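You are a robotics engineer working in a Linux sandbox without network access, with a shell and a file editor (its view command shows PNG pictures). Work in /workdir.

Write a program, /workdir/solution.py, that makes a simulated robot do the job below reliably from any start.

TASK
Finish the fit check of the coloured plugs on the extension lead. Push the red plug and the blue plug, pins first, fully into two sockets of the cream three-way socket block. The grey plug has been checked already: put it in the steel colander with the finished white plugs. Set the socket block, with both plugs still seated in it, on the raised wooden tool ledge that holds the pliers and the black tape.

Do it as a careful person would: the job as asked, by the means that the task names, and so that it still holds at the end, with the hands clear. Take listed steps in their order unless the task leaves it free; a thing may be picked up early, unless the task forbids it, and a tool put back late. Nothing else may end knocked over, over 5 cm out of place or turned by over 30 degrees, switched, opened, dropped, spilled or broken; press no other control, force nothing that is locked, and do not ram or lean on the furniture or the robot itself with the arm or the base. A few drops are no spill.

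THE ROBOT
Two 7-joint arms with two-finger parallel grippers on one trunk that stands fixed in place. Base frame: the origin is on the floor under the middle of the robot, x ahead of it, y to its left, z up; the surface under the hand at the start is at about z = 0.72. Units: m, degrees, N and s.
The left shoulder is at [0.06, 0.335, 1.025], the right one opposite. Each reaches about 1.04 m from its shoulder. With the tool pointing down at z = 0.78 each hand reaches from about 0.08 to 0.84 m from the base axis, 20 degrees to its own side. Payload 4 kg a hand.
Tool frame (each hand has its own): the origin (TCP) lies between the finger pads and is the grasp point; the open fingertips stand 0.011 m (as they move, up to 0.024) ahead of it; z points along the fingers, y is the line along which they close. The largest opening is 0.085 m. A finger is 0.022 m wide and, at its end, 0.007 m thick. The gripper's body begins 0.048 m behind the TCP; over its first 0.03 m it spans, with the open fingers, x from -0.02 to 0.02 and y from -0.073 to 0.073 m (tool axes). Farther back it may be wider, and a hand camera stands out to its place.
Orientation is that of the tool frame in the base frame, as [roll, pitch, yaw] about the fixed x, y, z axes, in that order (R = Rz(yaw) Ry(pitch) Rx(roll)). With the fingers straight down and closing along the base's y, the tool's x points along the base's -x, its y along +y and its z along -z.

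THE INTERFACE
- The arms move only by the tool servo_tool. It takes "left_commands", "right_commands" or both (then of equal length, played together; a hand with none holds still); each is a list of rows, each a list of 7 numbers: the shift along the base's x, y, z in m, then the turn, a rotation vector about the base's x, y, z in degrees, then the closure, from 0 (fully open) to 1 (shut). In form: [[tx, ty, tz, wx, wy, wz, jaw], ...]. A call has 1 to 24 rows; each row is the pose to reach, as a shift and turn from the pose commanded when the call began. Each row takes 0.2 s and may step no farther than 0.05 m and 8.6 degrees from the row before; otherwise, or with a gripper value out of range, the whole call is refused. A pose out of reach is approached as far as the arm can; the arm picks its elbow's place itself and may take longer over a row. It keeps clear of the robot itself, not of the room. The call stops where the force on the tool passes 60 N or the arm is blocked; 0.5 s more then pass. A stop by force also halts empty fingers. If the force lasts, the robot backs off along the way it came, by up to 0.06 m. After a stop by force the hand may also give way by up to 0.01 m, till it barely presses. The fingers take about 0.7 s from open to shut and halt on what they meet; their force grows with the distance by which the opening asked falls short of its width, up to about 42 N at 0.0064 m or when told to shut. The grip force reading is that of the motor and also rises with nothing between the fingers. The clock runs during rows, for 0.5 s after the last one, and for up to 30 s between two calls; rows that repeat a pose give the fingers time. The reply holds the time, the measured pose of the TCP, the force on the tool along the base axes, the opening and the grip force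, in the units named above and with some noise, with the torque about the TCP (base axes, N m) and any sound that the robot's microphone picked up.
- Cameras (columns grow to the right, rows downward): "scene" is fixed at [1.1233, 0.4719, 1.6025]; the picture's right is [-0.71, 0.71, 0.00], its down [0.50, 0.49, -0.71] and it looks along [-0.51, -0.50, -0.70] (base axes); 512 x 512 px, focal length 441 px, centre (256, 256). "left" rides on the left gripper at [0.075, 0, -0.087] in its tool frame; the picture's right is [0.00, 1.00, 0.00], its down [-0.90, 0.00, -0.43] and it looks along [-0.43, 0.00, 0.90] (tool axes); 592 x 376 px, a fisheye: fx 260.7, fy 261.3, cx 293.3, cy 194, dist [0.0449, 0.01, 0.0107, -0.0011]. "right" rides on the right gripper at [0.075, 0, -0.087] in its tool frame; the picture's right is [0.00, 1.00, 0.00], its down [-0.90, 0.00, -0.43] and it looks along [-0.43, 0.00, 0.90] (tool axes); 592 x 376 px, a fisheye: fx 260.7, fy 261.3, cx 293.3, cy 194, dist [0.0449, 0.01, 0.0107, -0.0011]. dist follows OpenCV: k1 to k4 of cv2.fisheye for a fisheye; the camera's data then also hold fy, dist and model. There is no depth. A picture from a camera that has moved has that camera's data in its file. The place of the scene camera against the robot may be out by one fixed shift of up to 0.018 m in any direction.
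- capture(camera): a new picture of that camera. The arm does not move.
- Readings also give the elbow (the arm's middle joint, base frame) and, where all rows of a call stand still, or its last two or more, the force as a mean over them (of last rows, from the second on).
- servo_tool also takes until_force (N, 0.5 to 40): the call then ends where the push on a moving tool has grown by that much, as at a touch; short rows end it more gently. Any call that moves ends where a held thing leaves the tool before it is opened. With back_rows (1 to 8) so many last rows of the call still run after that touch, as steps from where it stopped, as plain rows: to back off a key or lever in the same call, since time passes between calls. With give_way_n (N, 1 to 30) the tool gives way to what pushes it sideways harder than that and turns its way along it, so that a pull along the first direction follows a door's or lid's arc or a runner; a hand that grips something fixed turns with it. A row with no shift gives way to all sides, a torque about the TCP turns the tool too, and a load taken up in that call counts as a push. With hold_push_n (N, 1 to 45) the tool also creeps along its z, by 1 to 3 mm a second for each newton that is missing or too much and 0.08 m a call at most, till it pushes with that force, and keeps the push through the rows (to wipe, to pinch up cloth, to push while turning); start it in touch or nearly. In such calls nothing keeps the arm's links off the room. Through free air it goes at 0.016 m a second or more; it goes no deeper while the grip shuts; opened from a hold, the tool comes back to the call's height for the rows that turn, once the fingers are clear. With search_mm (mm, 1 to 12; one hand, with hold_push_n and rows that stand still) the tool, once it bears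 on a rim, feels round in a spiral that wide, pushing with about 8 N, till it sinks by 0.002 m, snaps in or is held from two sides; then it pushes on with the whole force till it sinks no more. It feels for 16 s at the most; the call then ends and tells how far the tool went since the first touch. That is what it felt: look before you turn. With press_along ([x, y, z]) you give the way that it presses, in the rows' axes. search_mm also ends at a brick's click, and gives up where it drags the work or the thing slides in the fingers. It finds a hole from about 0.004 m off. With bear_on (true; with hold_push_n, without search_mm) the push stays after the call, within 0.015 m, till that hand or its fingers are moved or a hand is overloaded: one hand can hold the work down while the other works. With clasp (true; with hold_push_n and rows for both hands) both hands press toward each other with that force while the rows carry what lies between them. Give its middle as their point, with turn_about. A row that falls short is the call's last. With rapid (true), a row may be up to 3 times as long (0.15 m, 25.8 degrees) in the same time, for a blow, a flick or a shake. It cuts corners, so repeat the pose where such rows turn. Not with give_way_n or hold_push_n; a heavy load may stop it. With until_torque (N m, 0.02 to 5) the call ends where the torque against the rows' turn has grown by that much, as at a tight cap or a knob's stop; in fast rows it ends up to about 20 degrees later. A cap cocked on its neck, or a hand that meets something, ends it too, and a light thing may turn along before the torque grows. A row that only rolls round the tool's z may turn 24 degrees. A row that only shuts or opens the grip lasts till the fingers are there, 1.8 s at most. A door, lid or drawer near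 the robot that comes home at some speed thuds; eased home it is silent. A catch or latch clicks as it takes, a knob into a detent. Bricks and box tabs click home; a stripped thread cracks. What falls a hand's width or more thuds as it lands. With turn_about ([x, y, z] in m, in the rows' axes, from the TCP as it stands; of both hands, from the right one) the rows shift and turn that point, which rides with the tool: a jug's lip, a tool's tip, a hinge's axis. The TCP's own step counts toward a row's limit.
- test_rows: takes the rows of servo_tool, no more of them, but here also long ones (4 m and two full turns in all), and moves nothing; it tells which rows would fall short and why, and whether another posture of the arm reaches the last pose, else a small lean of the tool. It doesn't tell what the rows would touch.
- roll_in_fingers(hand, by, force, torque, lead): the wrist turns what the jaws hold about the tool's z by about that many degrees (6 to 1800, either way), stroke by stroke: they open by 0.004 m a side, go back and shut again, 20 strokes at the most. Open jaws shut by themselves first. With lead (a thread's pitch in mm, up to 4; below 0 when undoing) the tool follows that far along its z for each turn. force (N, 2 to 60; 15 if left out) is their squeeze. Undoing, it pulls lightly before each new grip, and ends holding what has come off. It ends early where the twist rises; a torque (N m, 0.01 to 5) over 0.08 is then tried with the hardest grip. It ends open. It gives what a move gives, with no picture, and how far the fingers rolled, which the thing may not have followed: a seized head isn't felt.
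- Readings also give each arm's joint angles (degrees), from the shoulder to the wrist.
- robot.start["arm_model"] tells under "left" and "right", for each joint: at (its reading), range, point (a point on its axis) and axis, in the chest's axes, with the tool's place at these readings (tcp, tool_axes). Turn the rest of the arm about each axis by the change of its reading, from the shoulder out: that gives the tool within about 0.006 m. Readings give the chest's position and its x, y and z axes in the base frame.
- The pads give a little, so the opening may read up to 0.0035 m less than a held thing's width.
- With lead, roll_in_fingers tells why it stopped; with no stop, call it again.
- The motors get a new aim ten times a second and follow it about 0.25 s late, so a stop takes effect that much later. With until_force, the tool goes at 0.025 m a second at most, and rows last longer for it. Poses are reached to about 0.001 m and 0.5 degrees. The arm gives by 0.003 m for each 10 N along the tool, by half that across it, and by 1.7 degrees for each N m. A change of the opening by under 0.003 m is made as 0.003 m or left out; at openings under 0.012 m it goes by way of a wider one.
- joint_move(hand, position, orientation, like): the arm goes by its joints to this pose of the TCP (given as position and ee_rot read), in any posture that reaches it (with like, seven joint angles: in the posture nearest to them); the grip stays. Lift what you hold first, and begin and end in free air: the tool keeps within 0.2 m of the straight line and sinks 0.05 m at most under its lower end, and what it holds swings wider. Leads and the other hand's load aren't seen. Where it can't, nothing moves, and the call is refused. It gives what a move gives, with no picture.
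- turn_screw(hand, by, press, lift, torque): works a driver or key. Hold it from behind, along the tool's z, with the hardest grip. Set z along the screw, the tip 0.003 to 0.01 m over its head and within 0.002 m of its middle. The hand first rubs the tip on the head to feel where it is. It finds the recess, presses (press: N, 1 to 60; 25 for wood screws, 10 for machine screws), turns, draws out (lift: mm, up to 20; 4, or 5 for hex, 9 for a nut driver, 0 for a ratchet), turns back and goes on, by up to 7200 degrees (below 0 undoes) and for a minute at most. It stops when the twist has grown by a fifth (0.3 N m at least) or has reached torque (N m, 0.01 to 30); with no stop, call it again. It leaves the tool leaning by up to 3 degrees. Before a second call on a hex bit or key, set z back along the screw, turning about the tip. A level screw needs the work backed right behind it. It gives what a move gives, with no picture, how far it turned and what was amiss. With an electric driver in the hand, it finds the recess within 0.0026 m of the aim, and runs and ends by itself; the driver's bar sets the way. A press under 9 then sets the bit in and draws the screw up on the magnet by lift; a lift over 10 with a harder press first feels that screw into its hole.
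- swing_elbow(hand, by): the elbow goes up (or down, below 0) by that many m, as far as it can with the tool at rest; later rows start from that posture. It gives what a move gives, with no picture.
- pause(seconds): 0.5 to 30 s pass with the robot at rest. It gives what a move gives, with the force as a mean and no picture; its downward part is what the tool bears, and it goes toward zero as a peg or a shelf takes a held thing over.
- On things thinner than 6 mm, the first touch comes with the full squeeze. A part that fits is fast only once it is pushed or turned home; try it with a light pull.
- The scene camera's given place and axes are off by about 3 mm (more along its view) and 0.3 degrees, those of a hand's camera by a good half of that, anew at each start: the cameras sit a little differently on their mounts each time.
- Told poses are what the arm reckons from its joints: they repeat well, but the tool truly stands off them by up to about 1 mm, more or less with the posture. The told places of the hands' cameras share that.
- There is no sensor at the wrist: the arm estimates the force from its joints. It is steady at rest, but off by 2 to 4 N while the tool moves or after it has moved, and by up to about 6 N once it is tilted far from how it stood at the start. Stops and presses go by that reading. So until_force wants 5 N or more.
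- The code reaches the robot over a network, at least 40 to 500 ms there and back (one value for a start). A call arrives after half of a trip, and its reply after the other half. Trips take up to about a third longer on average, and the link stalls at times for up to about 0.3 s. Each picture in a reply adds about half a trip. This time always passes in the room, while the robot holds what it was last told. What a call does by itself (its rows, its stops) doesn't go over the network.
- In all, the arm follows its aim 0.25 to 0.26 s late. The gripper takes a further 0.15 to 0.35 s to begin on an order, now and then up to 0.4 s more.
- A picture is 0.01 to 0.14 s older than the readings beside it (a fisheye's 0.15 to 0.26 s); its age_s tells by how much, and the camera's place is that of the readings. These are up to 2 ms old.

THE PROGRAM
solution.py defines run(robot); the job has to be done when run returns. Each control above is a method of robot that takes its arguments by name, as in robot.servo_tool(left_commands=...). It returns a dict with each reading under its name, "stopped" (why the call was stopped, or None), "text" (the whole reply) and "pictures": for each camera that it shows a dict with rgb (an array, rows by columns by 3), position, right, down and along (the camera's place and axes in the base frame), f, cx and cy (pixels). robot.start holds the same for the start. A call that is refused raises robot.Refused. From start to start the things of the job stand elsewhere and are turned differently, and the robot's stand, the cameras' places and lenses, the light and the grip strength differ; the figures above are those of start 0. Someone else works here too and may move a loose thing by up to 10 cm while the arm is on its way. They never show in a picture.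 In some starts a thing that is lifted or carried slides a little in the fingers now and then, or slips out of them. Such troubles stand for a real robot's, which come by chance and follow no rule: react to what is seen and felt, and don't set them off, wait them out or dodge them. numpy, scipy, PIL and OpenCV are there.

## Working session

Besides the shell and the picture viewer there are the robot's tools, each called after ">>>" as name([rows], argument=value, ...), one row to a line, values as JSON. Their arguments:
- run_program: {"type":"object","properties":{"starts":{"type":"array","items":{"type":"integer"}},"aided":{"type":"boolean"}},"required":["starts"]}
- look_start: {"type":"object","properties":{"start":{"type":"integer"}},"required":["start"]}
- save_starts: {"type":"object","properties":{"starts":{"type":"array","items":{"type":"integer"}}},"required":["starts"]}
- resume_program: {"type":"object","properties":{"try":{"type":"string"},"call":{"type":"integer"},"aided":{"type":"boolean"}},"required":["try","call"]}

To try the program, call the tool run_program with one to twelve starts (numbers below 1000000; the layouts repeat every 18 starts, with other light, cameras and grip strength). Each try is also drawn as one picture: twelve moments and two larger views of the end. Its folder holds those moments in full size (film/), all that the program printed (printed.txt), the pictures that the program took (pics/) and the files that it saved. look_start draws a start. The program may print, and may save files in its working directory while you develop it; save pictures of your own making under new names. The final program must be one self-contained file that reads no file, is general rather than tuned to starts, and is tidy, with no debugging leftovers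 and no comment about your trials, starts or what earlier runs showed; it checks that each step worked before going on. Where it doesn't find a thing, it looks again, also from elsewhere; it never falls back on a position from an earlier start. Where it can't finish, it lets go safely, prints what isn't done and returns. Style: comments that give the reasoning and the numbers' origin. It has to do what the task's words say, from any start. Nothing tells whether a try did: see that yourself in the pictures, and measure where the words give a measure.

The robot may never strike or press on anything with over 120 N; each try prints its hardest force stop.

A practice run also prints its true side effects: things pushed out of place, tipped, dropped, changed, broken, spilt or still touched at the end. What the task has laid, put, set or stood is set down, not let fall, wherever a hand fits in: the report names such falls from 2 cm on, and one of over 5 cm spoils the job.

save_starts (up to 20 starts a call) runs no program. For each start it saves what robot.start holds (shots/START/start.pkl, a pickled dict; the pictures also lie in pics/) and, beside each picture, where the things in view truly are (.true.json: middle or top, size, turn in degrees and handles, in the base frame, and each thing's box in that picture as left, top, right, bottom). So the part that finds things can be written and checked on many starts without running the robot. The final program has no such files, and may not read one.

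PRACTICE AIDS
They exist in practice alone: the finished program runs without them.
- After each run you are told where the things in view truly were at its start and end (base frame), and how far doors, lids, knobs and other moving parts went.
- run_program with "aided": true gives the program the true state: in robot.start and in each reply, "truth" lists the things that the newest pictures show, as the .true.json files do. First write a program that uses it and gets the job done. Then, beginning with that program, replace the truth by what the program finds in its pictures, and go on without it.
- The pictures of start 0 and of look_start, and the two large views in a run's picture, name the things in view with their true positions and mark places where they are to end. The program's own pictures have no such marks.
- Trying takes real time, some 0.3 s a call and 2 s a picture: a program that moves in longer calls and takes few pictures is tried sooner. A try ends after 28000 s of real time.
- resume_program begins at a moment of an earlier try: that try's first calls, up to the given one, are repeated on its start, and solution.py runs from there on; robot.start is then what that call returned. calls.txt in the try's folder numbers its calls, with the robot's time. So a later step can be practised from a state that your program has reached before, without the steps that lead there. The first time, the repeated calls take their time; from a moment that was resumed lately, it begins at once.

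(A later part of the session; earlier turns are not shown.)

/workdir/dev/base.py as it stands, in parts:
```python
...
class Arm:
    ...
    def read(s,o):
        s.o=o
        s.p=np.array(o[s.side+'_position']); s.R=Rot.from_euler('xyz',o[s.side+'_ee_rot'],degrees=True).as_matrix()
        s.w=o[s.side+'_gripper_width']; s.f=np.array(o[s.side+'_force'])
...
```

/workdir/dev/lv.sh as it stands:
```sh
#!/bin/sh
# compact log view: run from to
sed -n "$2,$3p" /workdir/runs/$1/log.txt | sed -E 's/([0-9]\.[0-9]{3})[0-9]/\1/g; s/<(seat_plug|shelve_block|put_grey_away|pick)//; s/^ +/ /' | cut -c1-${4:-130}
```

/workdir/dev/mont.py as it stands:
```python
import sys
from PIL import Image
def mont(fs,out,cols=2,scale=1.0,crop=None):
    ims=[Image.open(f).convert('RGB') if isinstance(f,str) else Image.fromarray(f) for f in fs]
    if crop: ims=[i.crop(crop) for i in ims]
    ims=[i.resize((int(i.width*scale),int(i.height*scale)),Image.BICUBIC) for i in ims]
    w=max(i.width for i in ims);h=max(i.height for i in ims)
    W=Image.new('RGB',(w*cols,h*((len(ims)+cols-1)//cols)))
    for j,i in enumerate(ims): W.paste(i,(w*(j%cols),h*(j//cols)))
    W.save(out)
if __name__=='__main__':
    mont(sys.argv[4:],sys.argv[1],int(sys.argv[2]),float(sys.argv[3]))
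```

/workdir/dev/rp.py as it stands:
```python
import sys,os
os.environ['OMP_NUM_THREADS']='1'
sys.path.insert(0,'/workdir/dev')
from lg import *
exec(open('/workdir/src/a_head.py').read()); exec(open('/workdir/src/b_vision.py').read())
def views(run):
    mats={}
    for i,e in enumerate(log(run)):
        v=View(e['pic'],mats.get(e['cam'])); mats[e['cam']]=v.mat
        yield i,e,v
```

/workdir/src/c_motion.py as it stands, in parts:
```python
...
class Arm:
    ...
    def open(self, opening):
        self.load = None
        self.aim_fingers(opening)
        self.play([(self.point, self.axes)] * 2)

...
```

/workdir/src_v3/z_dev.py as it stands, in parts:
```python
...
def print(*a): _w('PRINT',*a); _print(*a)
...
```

>>> run_program(starts=[740507,688101,73340,681139,691092,468305,58854,261148,55306])

```text
start 740507: the program ran to its end; ended at 246 s after 122 calls; force stops 0; side effects: none; picture: runs/027_start740507/film.png
truly, at the start (base frame, m): red plug middle [0.55, 0.025, 0.727], turned -90.0 degrees; three-way socket block middle [0.571, -0.177, 0.73], turned -65.0 degrees; blue plug middle [0.55, -0.075, 0.727], turned -90.0 degrees; grey plug middle [0.6, -0.3, 0.727], turned -90.0 degrees; steel colander middle [0.825, -0.194, 0.763], turned -117.0 degrees; tool ledge top [0.65, 0.275, 0.805], turned -90.0 degrees; pliers handle middle [0.647, 0.244, 0.81], turned to 0.0 degrees (shut 0.0, open 36.0); steel pliers middle [0.652, 0.232, 0.809], turned -90.0 degrees; green plug middle [0.58, -0.45, 0.727], turned -90.0 degrees; insulating tape roll middle [0.714, 0.271, 0.814], turned -70.0 degrees; black screwdriver middle [0.666, 0.32, 0.814], turned 95.0 degrees; glass cup middle [0.766, 0.239, 0.839], turned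 -90.0 degrees; white plug middle [0.772, -0.171, 0.74], turned 161.0 degrees; white plug middle [0.778, -0.209, 0.733], turned -151.0 degrees; white plug middle [0.797, -0.25, 0.737], turned 85.0 degrees; extension cord middle [0.494, 0.008, 0.679]
truly, at the end (base frame, m): red plug middle [0.556, 0.247, 0.836], turned 0.0 degrees; three-way socket block middle [0.555, 0.275, 0.815], turned 0.0 degrees; blue plug middle [0.555, 0.303, 0.836], turned 0.0 degrees; grey plug middle [0.8, -0.196, 0.747], turned -89.0 degrees; steel colander middle [0.825, -0.194, 0.763], turned -117.0 degrees; tool ledge top [0.65, 0.275, 0.805], turned -90.0 degrees; black screwdriver middle [0.666, 0.32, 0.814], turned 95.0 degrees; green plug middle [0.58, -0.45, 0.727], turned -90.0 degrees; pliers handle middle [0.647, 0.244, 0.81], turned to 0.0 degrees (shut 0.0, open 36.0); steel pliers middle [0.652, 0.232, 0.809], turned -90.0 degrees; insulating tape roll middle [0.714, 0.271, 0.814], turned -70.0 degrees; orange tester screwdriver middle [0.71, -0.484, 0.726], turned 0.0 degrees; glass cup middle [0.766, 0.239, 0.839], turned -90.0 degrees
truly, parts that move: pliers handle turns from 0 (shut) to 36 (open) degrees: 0 at the start, 0 to 0 on the way, 0 at the end; right box flap turns from 0 (shut) to 212 (open) degrees: 212 at the start, 212 to 212 on the way, 212 at the end; left box flap turns from 0 (shut) to 204 (open) degrees: 204 at the start, 204 to 204 on the way, 204 at the end
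all done

start 688101: the program ran to its end; ended at 225 s after 112 calls; force stops 0; side effects: none; picture: runs/027_start688101/film.png
truly, at the start (base frame, m): red plug middle [0.5, 0.075, 0.727], turned -90.0 degrees; three-way socket block middle [0.463, -0.11, 0.73], turned -178.0 degrees; blue plug middle [0.5, -0.025, 0.727], turned -90.0 degrees; grey plug middle [0.55, -0.25, 0.727], turned -90.0 degrees; steel colander middle [0.775, -0.144, 0.763], turned -117.0 degrees; tool ledge top [0.6, 0.325, 0.805], turned -90.0 degrees; pliers handle middle [0.597, 0.294, 0.81], turned to 0.0 degrees (shut 0.0, open 36.0); steel pliers middle [0.602, 0.282, 0.809], turned -90.0 degrees; insulating tape roll middle [0.664, 0.321, 0.814], turned -70.0 degrees; black screwdriver middle [0.616, 0.37, 0.814], turned 95.0 degrees; glass cup middle [0.716, 0.289, 0.839], turned -90.0 degrees; extension cord middle [0.464, 0.123, 0.678]; plug cover middle [0.683, 0.12, 0.731], turned 48.0 degrees
truly, at the end (base frame, m): red plug middle [0.475, 0.065, 0.727], turned -129.0 degrees; three-way socket block middle [0.465, -0.135, 0.738], turned 105.0 degrees; blue plug middle [0.436, -0.076, 0.727], turned -116.0 degrees; grey plug middle [0.55, -0.25, 0.727], turned -90.0 degrees; steel colander middle [0.775, -0.144, 0.763], turned -117.0 degrees; tool ledge top [0.6, 0.325, 0.805], turned -90.0 degrees; black screwdriver middle [0.616, 0.37, 0.814], turned 95.0 degrees; pliers handle middle [0.597, 0.294, 0.81], turned to 0.0 degrees (shut 0.0, open 36.0); steel pliers middle [0.602, 0.282, 0.809], turned -90.0 degrees; insulating tape roll middle [0.664, 0.321, 0.814], turned -70.0 degrees; green plug middle [0.53, -0.4, 0.727], turned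 -90.0 degrees; glass cup middle [0.716, 0.289, 0.839], turned -90.0 degrees; orange tester screwdriver middle [0.66, -0.434, 0.726], turned 0.0 degrees
truly, parts that move: pliers handle turns from 0 (shut) to 36 (open) degrees: 0 at the start, 0 to 0 on the way, 0 at the end; right box flap turns from 0 (shut) to 212 (open) degrees: 212 at the start, 212 to 212 on the way, 212 at the end
trying to seat the red and blue plugs: a held thing slipped out near the right hand
trying to seat the red and blue plugs: cannot see the socket block
trying to seat the red and blue plugs: cannot see the socket block
trying to seat the red and blue plugs: cannot see the socket block
trying to seat the red and blue plugs: cannot see the socket block
trying to seat the red and blue plugs: cannot see the socket block
trying to seat the red and blue plugs: cannot see the socket block
trying to seat the red and blue plugs: cannot see the socket block
not done: seat the red and blue plugs; put the grey plug in the colander; set the socket block on the ledge

start 73340: the program ran to its end; ended at 251 s after 143 calls; force stops 0; side effects: none; picture: runs/027_start73340/film.png
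truly, at the start (base frame, m): red plug middle [0.55, 0.025, 0.727], turned -90.0 degrees; three-way socket block middle [0.603, -0.152, 0.73], turned 149.0 degrees; blue plug middle [0.55, -0.075, 0.727], turned -90.0 degrees; grey plug middle [0.6, -0.3, 0.727], turned -90.0 degrees; steel colander middle [0.825, -0.194, 0.763], turned -117.0 degrees; tool ledge top [0.65, 0.275, 0.805], turned -90.0 degrees; pliers handle middle [0.647, 0.244, 0.81], turned to 0.0 degrees (shut 0.0, open 36.0); steel pliers middle [0.652, 0.232, 0.809], turned -90.0 degrees; insulating tape roll middle [0.714, 0.271, 0.814], turned -70.0 degrees; black screwdriver middle [0.666, 0.32, 0.814], turned 95.0 degrees; extension cord middle [0.519, 0.104, 0.672]; green plug middle [0.58, -0.45, 0.727], turned -90.0 degrees; glass cup middle [0.766, 0.239, 0.839], turned -90.0 degrees
truly, at the end (base frame, m): red plug middle [0.554, 0.247, 0.836], turned -2.0 degrees; three-way socket block middle [0.555, 0.275, 0.815], turned -2.0 degrees; blue plug middle [0.555, 0.303, 0.836], turned -2.0 degrees; grey plug middle [0.81, -0.192, 0.741], turned -97.0 degrees; steel colander middle [0.825, -0.194, 0.763], turned -117.0 degrees; tool ledge top [0.65, 0.275, 0.805], turned -90.0 degrees; black screwdriver middle [0.666, 0.32, 0.814], turned 95.0 degrees; green plug middle [0.58, -0.45, 0.727], turned -90.0 degrees; pliers handle middle [0.647, 0.244, 0.81], turned to 0.0 degrees (shut 0.0, open 36.0); steel pliers middle [0.652, 0.232, 0.809], turned -90.0 degrees; insulating tape roll middle [0.714, 0.271, 0.814], turned -70.0 degrees; orange tester screwdriver middle [0.71, -0.484, 0.726], turned 0.0 degrees; glass cup middle [0.766, 0.239, 0.839], turned -90.0 degrees; extension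 cord middle [0.504, 0.138, 0.684]
truly, parts that move: pliers handle turns from 0 (shut) to 36 (open) degrees: 0 at the start, 0 to 0 on the way, 0 at the end; right box flap turns from 0 (shut) to 212 (open) degrees: 212 at the start, 212 to 212 on the way, 212 at the end; left box flap turns from 0 (shut) to 204 (open) degrees: 204 at the start, 204 to 204 on the way, 204 at the end
all done

start 681139: the program ran to its end; ended at 211 s after 125 calls; force stops 0; side effects: none; picture: runs/027_start681139/film.png
truly, at the start (base frame, m): red plug middle [0.5, 0.025, 0.727], turned -90.0 degrees; three-way socket block middle [0.489, -0.186, 0.73], turned 26.0 degrees; blue plug middle [0.5, -0.075, 0.727], turned -90.0 degrees; grey plug middle [0.55, -0.3, 0.727], turned -90.0 degrees; steel colander middle [0.775, -0.194, 0.763], turned -117.0 degrees; tool ledge top [0.6, 0.275, 0.805], turned -90.0 degrees; pliers handle middle [0.597, 0.244, 0.81], turned to 0.0 degrees (shut 0.0, open 36.0); steel pliers middle [0.602, 0.232, 0.809], turned -90.0 degrees; insulating tape roll middle [0.664, 0.271, 0.814], turned -70.0 degrees; glass cup middle [0.716, 0.239, 0.839], turned -90.0 degrees; black screwdriver middle [0.616, 0.32, 0.814], turned 95.0 degrees; plug cover middle [0.683, 0.07, 0.731], turned 48.0 degrees; extension cord middle [0.476, 0.033, 0.698]; white plug middle [0.737, 0.07, 0.761], turned 172.0 degrees; left box flap middle [0.797, 0.149, 0.79], turned to 204.0 degrees (shut 0.0, open 204.0); white plug middle [0.759, 0.098, 0.746], turned 135.0 degrees
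truly, at the end (base frame, m): red plug middle [0.503, -0.211, 0.751], turned -154.0 degrees; three-way socket block middle [0.49, -0.186, 0.73], turned 26.0 degrees; blue plug middle [0.479, -0.16, 0.751], turned -154.0 degrees; grey plug middle [0.762, -0.194, 0.744], turned -95.0 degrees; steel colander middle [0.775, -0.194, 0.763], turned -117.0 degrees; tool ledge top [0.6, 0.275, 0.805], turned -90.0 degrees; black screwdriver middle [0.616, 0.32, 0.814], turned 95.0 degrees; green plug middle [0.53, -0.45, 0.727], turned -90.0 degrees; pliers handle middle [0.597, 0.244, 0.81], turned to 0.0 degrees (shut 0.0, open 36.0); steel pliers middle [0.602, 0.232, 0.809], turned -90.0 degrees; insulating tape roll middle [0.664, 0.271, 0.814], turned -70.0 degrees; glass cup middle [0.716, 0.239, 0.839], turned -90.0 degrees; orange tester screwdriver middle [0.66, -0.484, 0.726], turned 0.0 degrees
truly, parts that move: pliers handle turns from 0 (shut) to 36 (open) degrees: 0 at the start, 0 to 0 on the way, 0 at the end; left box flap turns from 0 (shut) to 204 (open) degrees: 204 at the start, 204 to 204 on the way, 204 at the end; right box flap turns from 0 (shut) to 212 (open) degrees: 212 at the start, 212 to 212 on the way, 212 at the end
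trying to set the socket block on the ledge: cannot see a free place on the ledge
trying to set the socket block on the ledge: cannot see a free place on the ledge
trying to set the socket block on the ledge: cannot see a free place on the ledge
trying to set the socket block on the ledge: cannot see a free place on the ledge
trying to set the socket block on the ledge: cannot see a free place on the ledge
trying to set the socket block on the ledge: cannot see a free place on the ledge
trying to set the socket block on the ledge: cannot see a free place on the ledge
trying to set the socket block on the ledge: cannot see a free place on the ledge
not done: set the socket block on the ledge

start 691092: the program ran to its end; ended at 294 s after 151 calls; force stops 0; side effects: none; picture: runs/027_start691092/film.png
truly, at the start (base frame, m): red plug middle [0.55, 0.025, 0.727], turned -90.0 degrees; three-way socket block middle [0.614, -0.169, 0.73], turned 22.0 degrees; blue plug middle [0.55, -0.075, 0.727], turned -90.0 degrees; grey plug middle [0.6, -0.3, 0.727], turned -90.0 degrees; steel colander middle [0.825, -0.194, 0.763], turned -117.0 degrees; tool ledge top [0.65, 0.275, 0.805], turned -90.0 degrees; pliers handle middle [0.647, 0.244, 0.81], turned to 0.0 degrees (shut 0.0, open 36.0); steel pliers middle [0.652, 0.232, 0.809], turned -90.0 degrees; black screwdriver middle [0.666, 0.32, 0.814], turned 95.0 degrees; insulating tape roll middle [0.714, 0.271, 0.814], turned -70.0 degrees; glass cup middle [0.766, 0.239, 0.839], turned -90.0 degrees
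truly, at the end (base frame, m): red plug middle [0.558, 0.25, 0.836], turned 180.0 degrees; three-way socket block middle [0.558, 0.278, 0.815], turned 0.0 degrees; blue plug middle [0.558, 0.306, 0.836], turned 180.0 degrees; grey plug middle [0.807, -0.197, 0.743], turned -93.0 degrees; steel colander middle [0.825, -0.194, 0.763], turned -117.0 degrees; tool ledge top [0.65, 0.275, 0.805], turned -90.0 degrees; black screwdriver middle [0.666, 0.32, 0.814], turned 95.0 degrees; green plug middle [0.58, -0.45, 0.727], turned -90.0 degrees; pliers handle middle [0.647, 0.244, 0.81], turned to 0.0 degrees (shut 0.0, open 36.0); steel pliers middle [0.652, 0.232, 0.809], turned -90.0 degrees; insulating tape roll middle [0.714, 0.271, 0.814], turned -70.0 degrees; orange tester screwdriver middle [0.71, -0.484, 0.726], turned 0.0 degrees; glass cup middle [0.766, 0.239, 0.839], turned -90.0 degrees; extension cord middle [0.585, 0.095, 0.748]
truly, parts that move: pliers handle turns from 0 (shut) to 36 (open) degrees: 0 at the start, 0 to 0 on the way, 0 at the end; right box flap turns from 0 (shut) to 212 (open) degrees: 212 at the start, 212 to 212 on the way, 212 at the end; left box flap turns from 0 (shut) to 204 (open) degrees: 204 at the start, 204 to 204 on the way, 204 at the end
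all done

start 468305: the program ran to its end; ended at 228 s after 127 calls; force stops 0; side effects: none; picture: runs/027_start468305/film.png
truly, at the start (base frame, m): red plug middle [0.55, 0.025, 0.727], turned -90.0 degrees; three-way socket block middle [0.605, -0.192, 0.73], turned -180.0 degrees; blue plug middle [0.55, -0.075, 0.727], turned -90.0 degrees; grey plug middle [0.6, -0.3, 0.727], turned -90.0 degrees; steel colander middle [0.825, -0.194, 0.763], turned -117.0 degrees; tool ledge top [0.65, 0.275, 0.805], turned -90.0 degrees; pliers handle middle [0.647, 0.244, 0.81], turned to 0.0 degrees (shut 0.0, open 36.0); steel pliers middle [0.652, 0.232, 0.809], turned -90.0 degrees; insulating tape roll middle [0.714, 0.271, 0.814], turned -70.0 degrees; glass cup middle [0.766, 0.239, 0.839], turned -90.0 degrees; black screwdriver middle [0.666, 0.32, 0.814], turned 95.0 degrees; extension cord middle [0.517, 0.084, 0.674]; plug cover middle [0.733, 0.07, 0.731], turned 48.0 degrees; lead plug middle [0.733, 0.07, 0.724], turned 48.0 degrees; white plug middle [0.787, 0.07, 0.761], turned 172.0 degrees; white plug middle [0.789, 0.026, 0.746], turned 1.0 degrees
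truly, at the end (base frame, m): red plug middle [0.558, 0.244, 0.836], turned -1.0 degrees; three-way socket block middle [0.559, 0.272, 0.815], turned -1.0 degrees; blue plug middle [0.558, 0.3, 0.836], turned -1.0 degrees; grey plug middle [0.811, -0.198, 0.743], turned -92.0 degrees; steel colander middle [0.825, -0.194, 0.763], turned -117.0 degrees; tool ledge top [0.65, 0.275, 0.805], turned -90.0 degrees; black screwdriver middle [0.666, 0.32, 0.814], turned 95.0 degrees; green plug middle [0.58, -0.45, 0.727], turned -90.0 degrees; pliers handle middle [0.647, 0.244, 0.81], turned to 0.0 degrees (shut 0.0, open 36.0); steel pliers middle [0.652, 0.232, 0.809], turned -90.0 degrees; insulating tape roll middle [0.714, 0.271, 0.814], turned -70.0 degrees; orange tester screwdriver middle [0.71, -0.484, 0.726], turned 0.0 degrees; glass cup middle [0.766, 0.239, 0.839], turned -90.0 degrees; extension cord middle [0.51, 0.116, 0.685]
truly, parts that move: pliers handle turns from 0 (shut) to 36 (open) degrees: 0 at the start, 0 to 0 on the way, 0 at the end; right box flap turns from 0 (shut) to 212 (open) degrees: 212 at the start, 212 to 212 on the way, 212 at the end; left box flap turns from 0 (shut) to 204 (open) degrees: 204 at the start, 204 to 204 on the way, 204 at the end
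all done

start 58854: the program ran to its end; ended at 250 s after 125 calls; force stops 0; side effects: none; picture: runs/027_start58854/film.png
truly, at the start (base frame, m): red plug middle [0.5, 0.075, 0.727], turned -90.0 degrees; three-way socket block middle [0.469, -0.117, 0.73], turned 127.0 degrees; blue plug middle [0.5, -0.025, 0.727], turned -90.0 degrees; grey plug middle [0.55, -0.25, 0.727], turned -90.0 degrees; steel colander middle [0.775, -0.144, 0.763], turned -117.0 degrees; tool ledge top [0.6, 0.325, 0.805], turned -90.0 degrees; steel pliers middle [0.602, 0.282, 0.809], turned -90.0 degrees; pliers handle middle [0.597, 0.294, 0.81], turned to 0.0 degrees (shut 0.0, open 36.0); insulating tape roll middle [0.664, 0.321, 0.814], turned -70.0 degrees; glass cup middle [0.716, 0.289, 0.839], turned -90.0 degrees; black screwdriver middle [0.616, 0.37, 0.814], turned 95.0 degrees; plug cover middle [0.683, 0.12, 0.731], turned 48.0 degrees; white plug middle [0.737, 0.12, 0.761], turned 172.0 degrees; lead plug middle [0.683, 0.12, 0.724], turned 48.0 degrees; extension cord middle [0.465, 0.136, 0.674]; white plug middle [0.739, 0.076, 0.746], turned 1.0 degrees
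truly, at the end (base frame, m): red plug middle [0.505, 0.293, 0.836], turned 0.0 degrees; three-way socket block middle [0.506, 0.321, 0.815], turned 0.0 degrees; blue plug middle [0.506, 0.349, 0.836], turned 0.0 degrees; grey plug middle [0.762, -0.147, 0.743], turned -96.0 degrees; steel colander middle [0.775, -0.144, 0.763], turned -117.0 degrees; tool ledge top [0.6, 0.325, 0.805], turned -90.0 degrees; black screwdriver middle [0.616, 0.37, 0.814], turned 95.0 degrees; pliers handle middle [0.597, 0.294, 0.81], turned to 0.0 degrees (shut 0.0, open 36.0); steel pliers middle [0.602, 0.282, 0.809], turned -90.0 degrees; insulating tape roll middle [0.664, 0.321, 0.814], turned -70.0 degrees; green plug middle [0.53, -0.4, 0.727], turned -90.0 degrees; glass cup middle [0.716, 0.289, 0.839], turned -90.0 degrees; orange tester screwdriver middle [0.66, -0.434, 0.726], turned 0.0 degrees; extension cord middle [0.466, 0.168, 0.686]
truly, parts that move: pliers handle turns from 0 (shut) to 36 (open) degrees: 0 at the start, 0 to 0 on the way, 0 at the end; right box flap turns from 0 (shut) to 212 (open) degrees: 212 at the start, 212 to 212 on the way, 212 at the end; left box flap turns from 0 (shut) to 204 (open) degrees: 204 at the start, 204 to 204 on the way, 204 at the end
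all done

start 261148: the program ran to its end; ended at 214 s after 124 calls; force stops 0; side effects: none; picture: runs/027_start261148/film.png
truly, at the start (base frame, m): red plug middle [0.5, 0.025, 0.727], turned -90.0 degrees; three-way socket block middle [0.546, -0.175, 0.73], turned -17.0 degrees; blue plug middle [0.5, -0.075, 0.727], turned -90.0 degrees; grey plug middle [0.55, -0.3, 0.727], turned -90.0 degrees; steel colander middle [0.775, -0.194, 0.763], turned -117.0 degrees; tool ledge top [0.6, 0.275, 0.805], turned -90.0 degrees; pliers handle middle [0.597, 0.244, 0.81], turned to 0.0 degrees (shut 0.0, open 36.0); steel pliers middle [0.602, 0.232, 0.809], turned -90.0 degrees; green plug middle [0.53, -0.45, 0.727], turned -90.0 degrees; insulating tape roll middle [0.664, 0.271, 0.814], turned -70.0 degrees; glass cup middle [0.716, 0.239, 0.839], turned -90.0 degrees; black screwdriver middle [0.616, 0.32, 0.814], turned 95.0 degrees; orange tester screwdriver middle [0.66, -0.484, 0.726], turned 0.0 degrees; extension cord middle [0.453, 0.007, 0.677]; white plug middle [0.747, -0.25, 0.737], turned 85.0 degrees; plug cover middle [0.683, 0.07, 0.731], turned 48.0 degrees
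truly, at the end (base frame, m): red plug middle [0.506, 0.248, 0.836], turned 179.0 degrees; three-way socket block middle [0.506, 0.276, 0.815], turned -1.0 degrees; blue plug middle [0.507, 0.303, 0.836], turned 179.0 degrees; grey plug middle [0.761, -0.193, 0.744], turned -97.0 degrees; steel colander middle [0.775, -0.194, 0.763], turned -117.0 degrees; tool ledge top [0.6, 0.275, 0.805], turned -90.0 degrees; black screwdriver middle [0.616, 0.32, 0.814], turned 95.0 degrees; green plug middle [0.53, -0.45, 0.727], turned -90.0 degrees; pliers handle middle [0.597, 0.244, 0.81], turned to 0.0 degrees (shut 0.0, open 36.0); steel pliers middle [0.602, 0.232, 0.809], turned -90.0 degrees; insulating tape roll middle [0.664, 0.271, 0.814], turned -70.0 degrees; glass cup middle [0.716, 0.239, 0.839], turned -90.0 degrees; orange tester screwdriver middle [0.66, -0.484, 0.726], turned 0.0 degrees
truly, parts that move: pliers handle turns from 0 (shut) to 36 (open) degrees: 0 at the start, 0 to 0 on the way, 0 at the end; right box flap turns from 0 (shut) to 212 (open) degrees: 212 at the start, 212 to 212 on the way, 212 at the end; left box flap turns from 0 (shut) to 204 (open) degrees: 204 at the start, 204 to 204 on the way, 204 at the end
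all done

start 55306: the program ran to its end; ended at 275 s after 125 calls; force stops 0; side effects: none; picture: runs/027_start55306/film.png
truly, at the start (base frame, m): red plug middle [0.55, 0.075, 0.727], turned -90.0 degrees; three-way socket block middle [0.626, 0.013, 0.73], turned -180.0 degrees; blue plug middle [0.55, -0.025, 0.727], turned -90.0 degrees; grey plug middle [0.6, -0.25, 0.727], turned -90.0 degrees; steel colander middle [0.825, -0.144, 0.763], turned -117.0 degrees; tool ledge top [0.65, 0.325, 0.805], turned -90.0 degrees; pliers handle middle [0.647, 0.294, 0.81], turned to 0.0 degrees (shut 0.0, open 36.0); steel pliers middle [0.652, 0.282, 0.809], turned -90.0 degrees; green plug middle [0.58, -0.4, 0.727], turned -90.0 degrees; insulating tape roll middle [0.714, 0.321, 0.814], turned -70.0 degrees; black screwdriver middle [0.666, 0.37, 0.814], turned 95.0 degrees
truly, at the end (base frame, m): red plug middle [0.559, 0.293, 0.836], turned 0.0 degrees; three-way socket block middle [0.56, 0.321, 0.815], turned 0.0 degrees; blue plug middle [0.559, 0.349, 0.836], turned 0.0 degrees; grey plug middle [0.808, -0.146, 0.743], turned -97.0 degrees; steel colander middle [0.825, -0.144, 0.763], turned -117.0 degrees; tool ledge top [0.65, 0.325, 0.805], turned -90.0 degrees; pliers handle middle [0.647, 0.294, 0.81], turned to 0.0 degrees (shut 0.0, open 36.0); black screwdriver middle [0.666, 0.37, 0.814], turned 95.0 degrees; steel pliers middle [0.652, 0.282, 0.809], turned -90.0 degrees; green plug middle [0.58, -0.4, 0.727], turned -90.0 degrees; insulating tape roll middle [0.714, 0.321, 0.814], turned -70.0 degrees; glass cup middle [0.766, 0.289, 0.839], turned -90.0 degrees; extension cord middle [0.511, 0.19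, 0.683]; orange tester screwdriver middle [0.71, -0.434, 0.726], turned 0.0 degrees
truly, parts that move: pliers handle turns from 0 (shut) to 36 (open) degrees: 0 at the start, 0 to 0 on the way, 0 at the end; right box flap turns from 0 (shut) to 212 (open) degrees: 212 at the start, 212 to 212 on the way, 212 at the end; left box flap turns from 0 (shut) to 204 (open) degrees: 204 at the start, 204 to 204 on the way, 204 at the end
all done
```

```bash
cd /workdir && n=$(grep -n "slipped" runs/027_start688101/log.txt | head -1 | cut -d: -f1); dev/lv.sh 027_start688101 1 $((n+4)) 150; grep -n -m3 -E "find_ledge|free_lane" runs/027_start681139/log.txt; cat > /tmp/v.py <<'EOF'
exec(open('/workdir/dev/rp.py').read())
from mont import mont
L=list(views('027_start688101'))
print([(i,e['tag'][:22]) for i,e,v in L][:14])
ims=[L[k][1]['pic']['rgb'][:260,100:500] for k in (0,4,5,6,7,8)]
mont(ims,'/tmp/m.png',3,1.0)
EOF
python3 /tmp/v.py
```

```text
1 6.9 R parks<attempt [0.42, -0.480, 1.0] w 0.085 f -1.8 [-24, 14, -2, 99, 0, 67, 22]
2 10.5 L park<survey<seat_next [0.449, 0.420, 0.999] w 0.085 f -0.9 [-15, 15, -2, 97, 0, 67, 148]
3 12.6 R travel<look_from<survey [0.560, -0.199, 0.999] w 0.085 f -1.7 
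4 PIC 0 right look_from<survey<seat_next
 = find_block Place([ 0.470 -0.109] -88.1 s1.31)
 = find_plug red Place([0.508 0.075 ] 178.8 s0.67)
 = find_plug blue Place([ 0.508  -0.025] 179.4 s0.76)
 = find_plug grey Place([ 0.556 -0.250] -179.4 s0.97)
 = find_plug green Place([ 0.537 -0.398] -179.4 s0.91)
5 15.9 R travel<close_in<uncover [0.470, -0.109, 0.869] w 0.085 f -1.6 
6 16.9 R travel<close_in<uncover [0.470, -0.109, 0.819] w 0.085 f -0.1 
7 PIC 1 right close_in<uncover<seat_next
 = find_block Place([ 0.468 -0.108] -87.8 s1.67)
 = lead_on_top block []
8 18.7 R travel<look_from<find_lead_end [0.470, -0.109, 0.870] w 0.085 f -3.0 
9 20.0 R travel<look_from<find_lead_end [0.452, -0.239, 0.869] w 0.085 f -2.7 
10 20.8 R travel<look_from<find_lead_end [0.453, -0.238, 0.854] w 0.085 f 1.0 
11 PIC 2 right look_from<find_lead_end<seat_next
 = find_block Place([ 0.468 -0.108] -87.8 s1.54)
 = lead_mark 1 0.037
12 23.3 R travel<look_from<find_lead_end [0.443, 0.020, 0.869] w 0.085 f -2.3 
13 24.0 R travel<look_from<find_lead_end [0.443, 0.021, 0.854] w 0.085 f -1.6 
14 PIC 3 right look_from<find_lead_end<seat_next
 = find_block Place([ 0.468 -0.110] -87.8 s1.55)
 = lead_mark -1 0.203
15 25.8 R park<seat_next [0.442, 0.021, 0.939] w 0.085 f -2.7 
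16 29.9 R park<seat_next [0.419, -0.480, 1.000] w 0.085 f -0.9 [-21, 14, 3, 99, 0, 67, 23]
17 33.7 L travel<close_in<uncover [0.508, -0.025, 0.870] w 0.039 f -1.9 
18 34.6 L travel<close_in<uncover [0.509, -0.025, 0.808] w 0.039 f -1.1 
19 PIC 4 left close_in<uncover
 = find_plug blue Place([ 0.501 -0.027] -180.0 s0.80)
 = lead_on_top blue []
20 36.3 L grip<seat_next [0.502, -0.028, 0.772] w 0.039 f -1.7 
21 38.1 L lower<grip [0.502, -0.028, 0.746] w 0.039 f -0.3 
22 44.0 L shut<grip [0.500, -0.041, 0.749] w 0.029 f -1.2 
23 45.2 L hand_over<seat_nexts [0.498, -0.040, 0.832] w 0.029 f -2.4 
24 48.3 L hand_over<seat_nexts [0.514, -0.065, 0.848] w 0.029 f 0.3 
25 51.0 R hand_over<seat_nexts [0.559, -0.109, 0.901] w 0.036 f -0.7 
26 52.4 R hand_over<seat_nexts [0.534, -0.084, 0.854] w 0.036 f 0.2 
27 58.3 R shut<hand_over<seat_next [0.534, -0.083, 0.854] w 0.016 f -1.1 
28 59.7 L open<hand_over<seat_next [0.514, -0.064, 0.849] w 0.05 f 1.4 
29 60.6 L hand_over<seat_nexts [0.480, -0.031, 0.886] w 0.05 f 0.9 
30 63.1 L hand_over<seat_nexts [0.450, 0.119, 0.950] w 0.05 f -1.1 
31 65.5 L park<hand_over<seat_next [0.449, 0.419, 1.000] w 0.05 f -1.0 [-14, 15, -2, 98, 0, 67, 148]
32 67.3 R travel<close_in<enter_socket [0.494, -0.117, 0.863] w 0.015 f -0.6 [13, 39, -7, 89, -10, 59, 4] stopped in row 7 (right hand): the held thin
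PRINT trying to seat the red and blue plugs: a held thing slipped out near the right hand
33 68.7 R open<let_go<recover [0.494, -0.116, 0.864] w 0.027 f -1.6 
34 69.7 R park<recover<attempt [0.494, -0.117, 0.940] w 0.027 f -2.2 
35 72.0 R park<recover<attempt [0.419, -0.480, 1.000] w 0.027 f -2.8 [-21, 14, 3, 100, -1, 67, 24]
36 74.9 R travel<look_from<survey [0.559, -0.200, 1.000] w 0.027 f -2.5 
137:      = find_ledge Place([0.4341 0.2844] -0.5 s0.74)
[(0, 'look_from<survey<seat_'), (1, 'close_in<uncover<seat_'), (2, 'look_from<find_lead_en'), (3, 'look_from<find_lead_en'), (4, 'close_in<uncover<pick'), (5, 'look_from<survey<seat_'), (6, 'look_from<survey<seat_'), (7, 'look_from<survey<seat_'), (8, 'look_from<survey<seat_'), (9, 'look_from<survey<seat_'), (10, 'look_from<survey<seat_'), (11, 'look_from<survey<seat_'), (12, 'look_from<survey<seat_'), (13, 'look_from<survey<seat_')]
```

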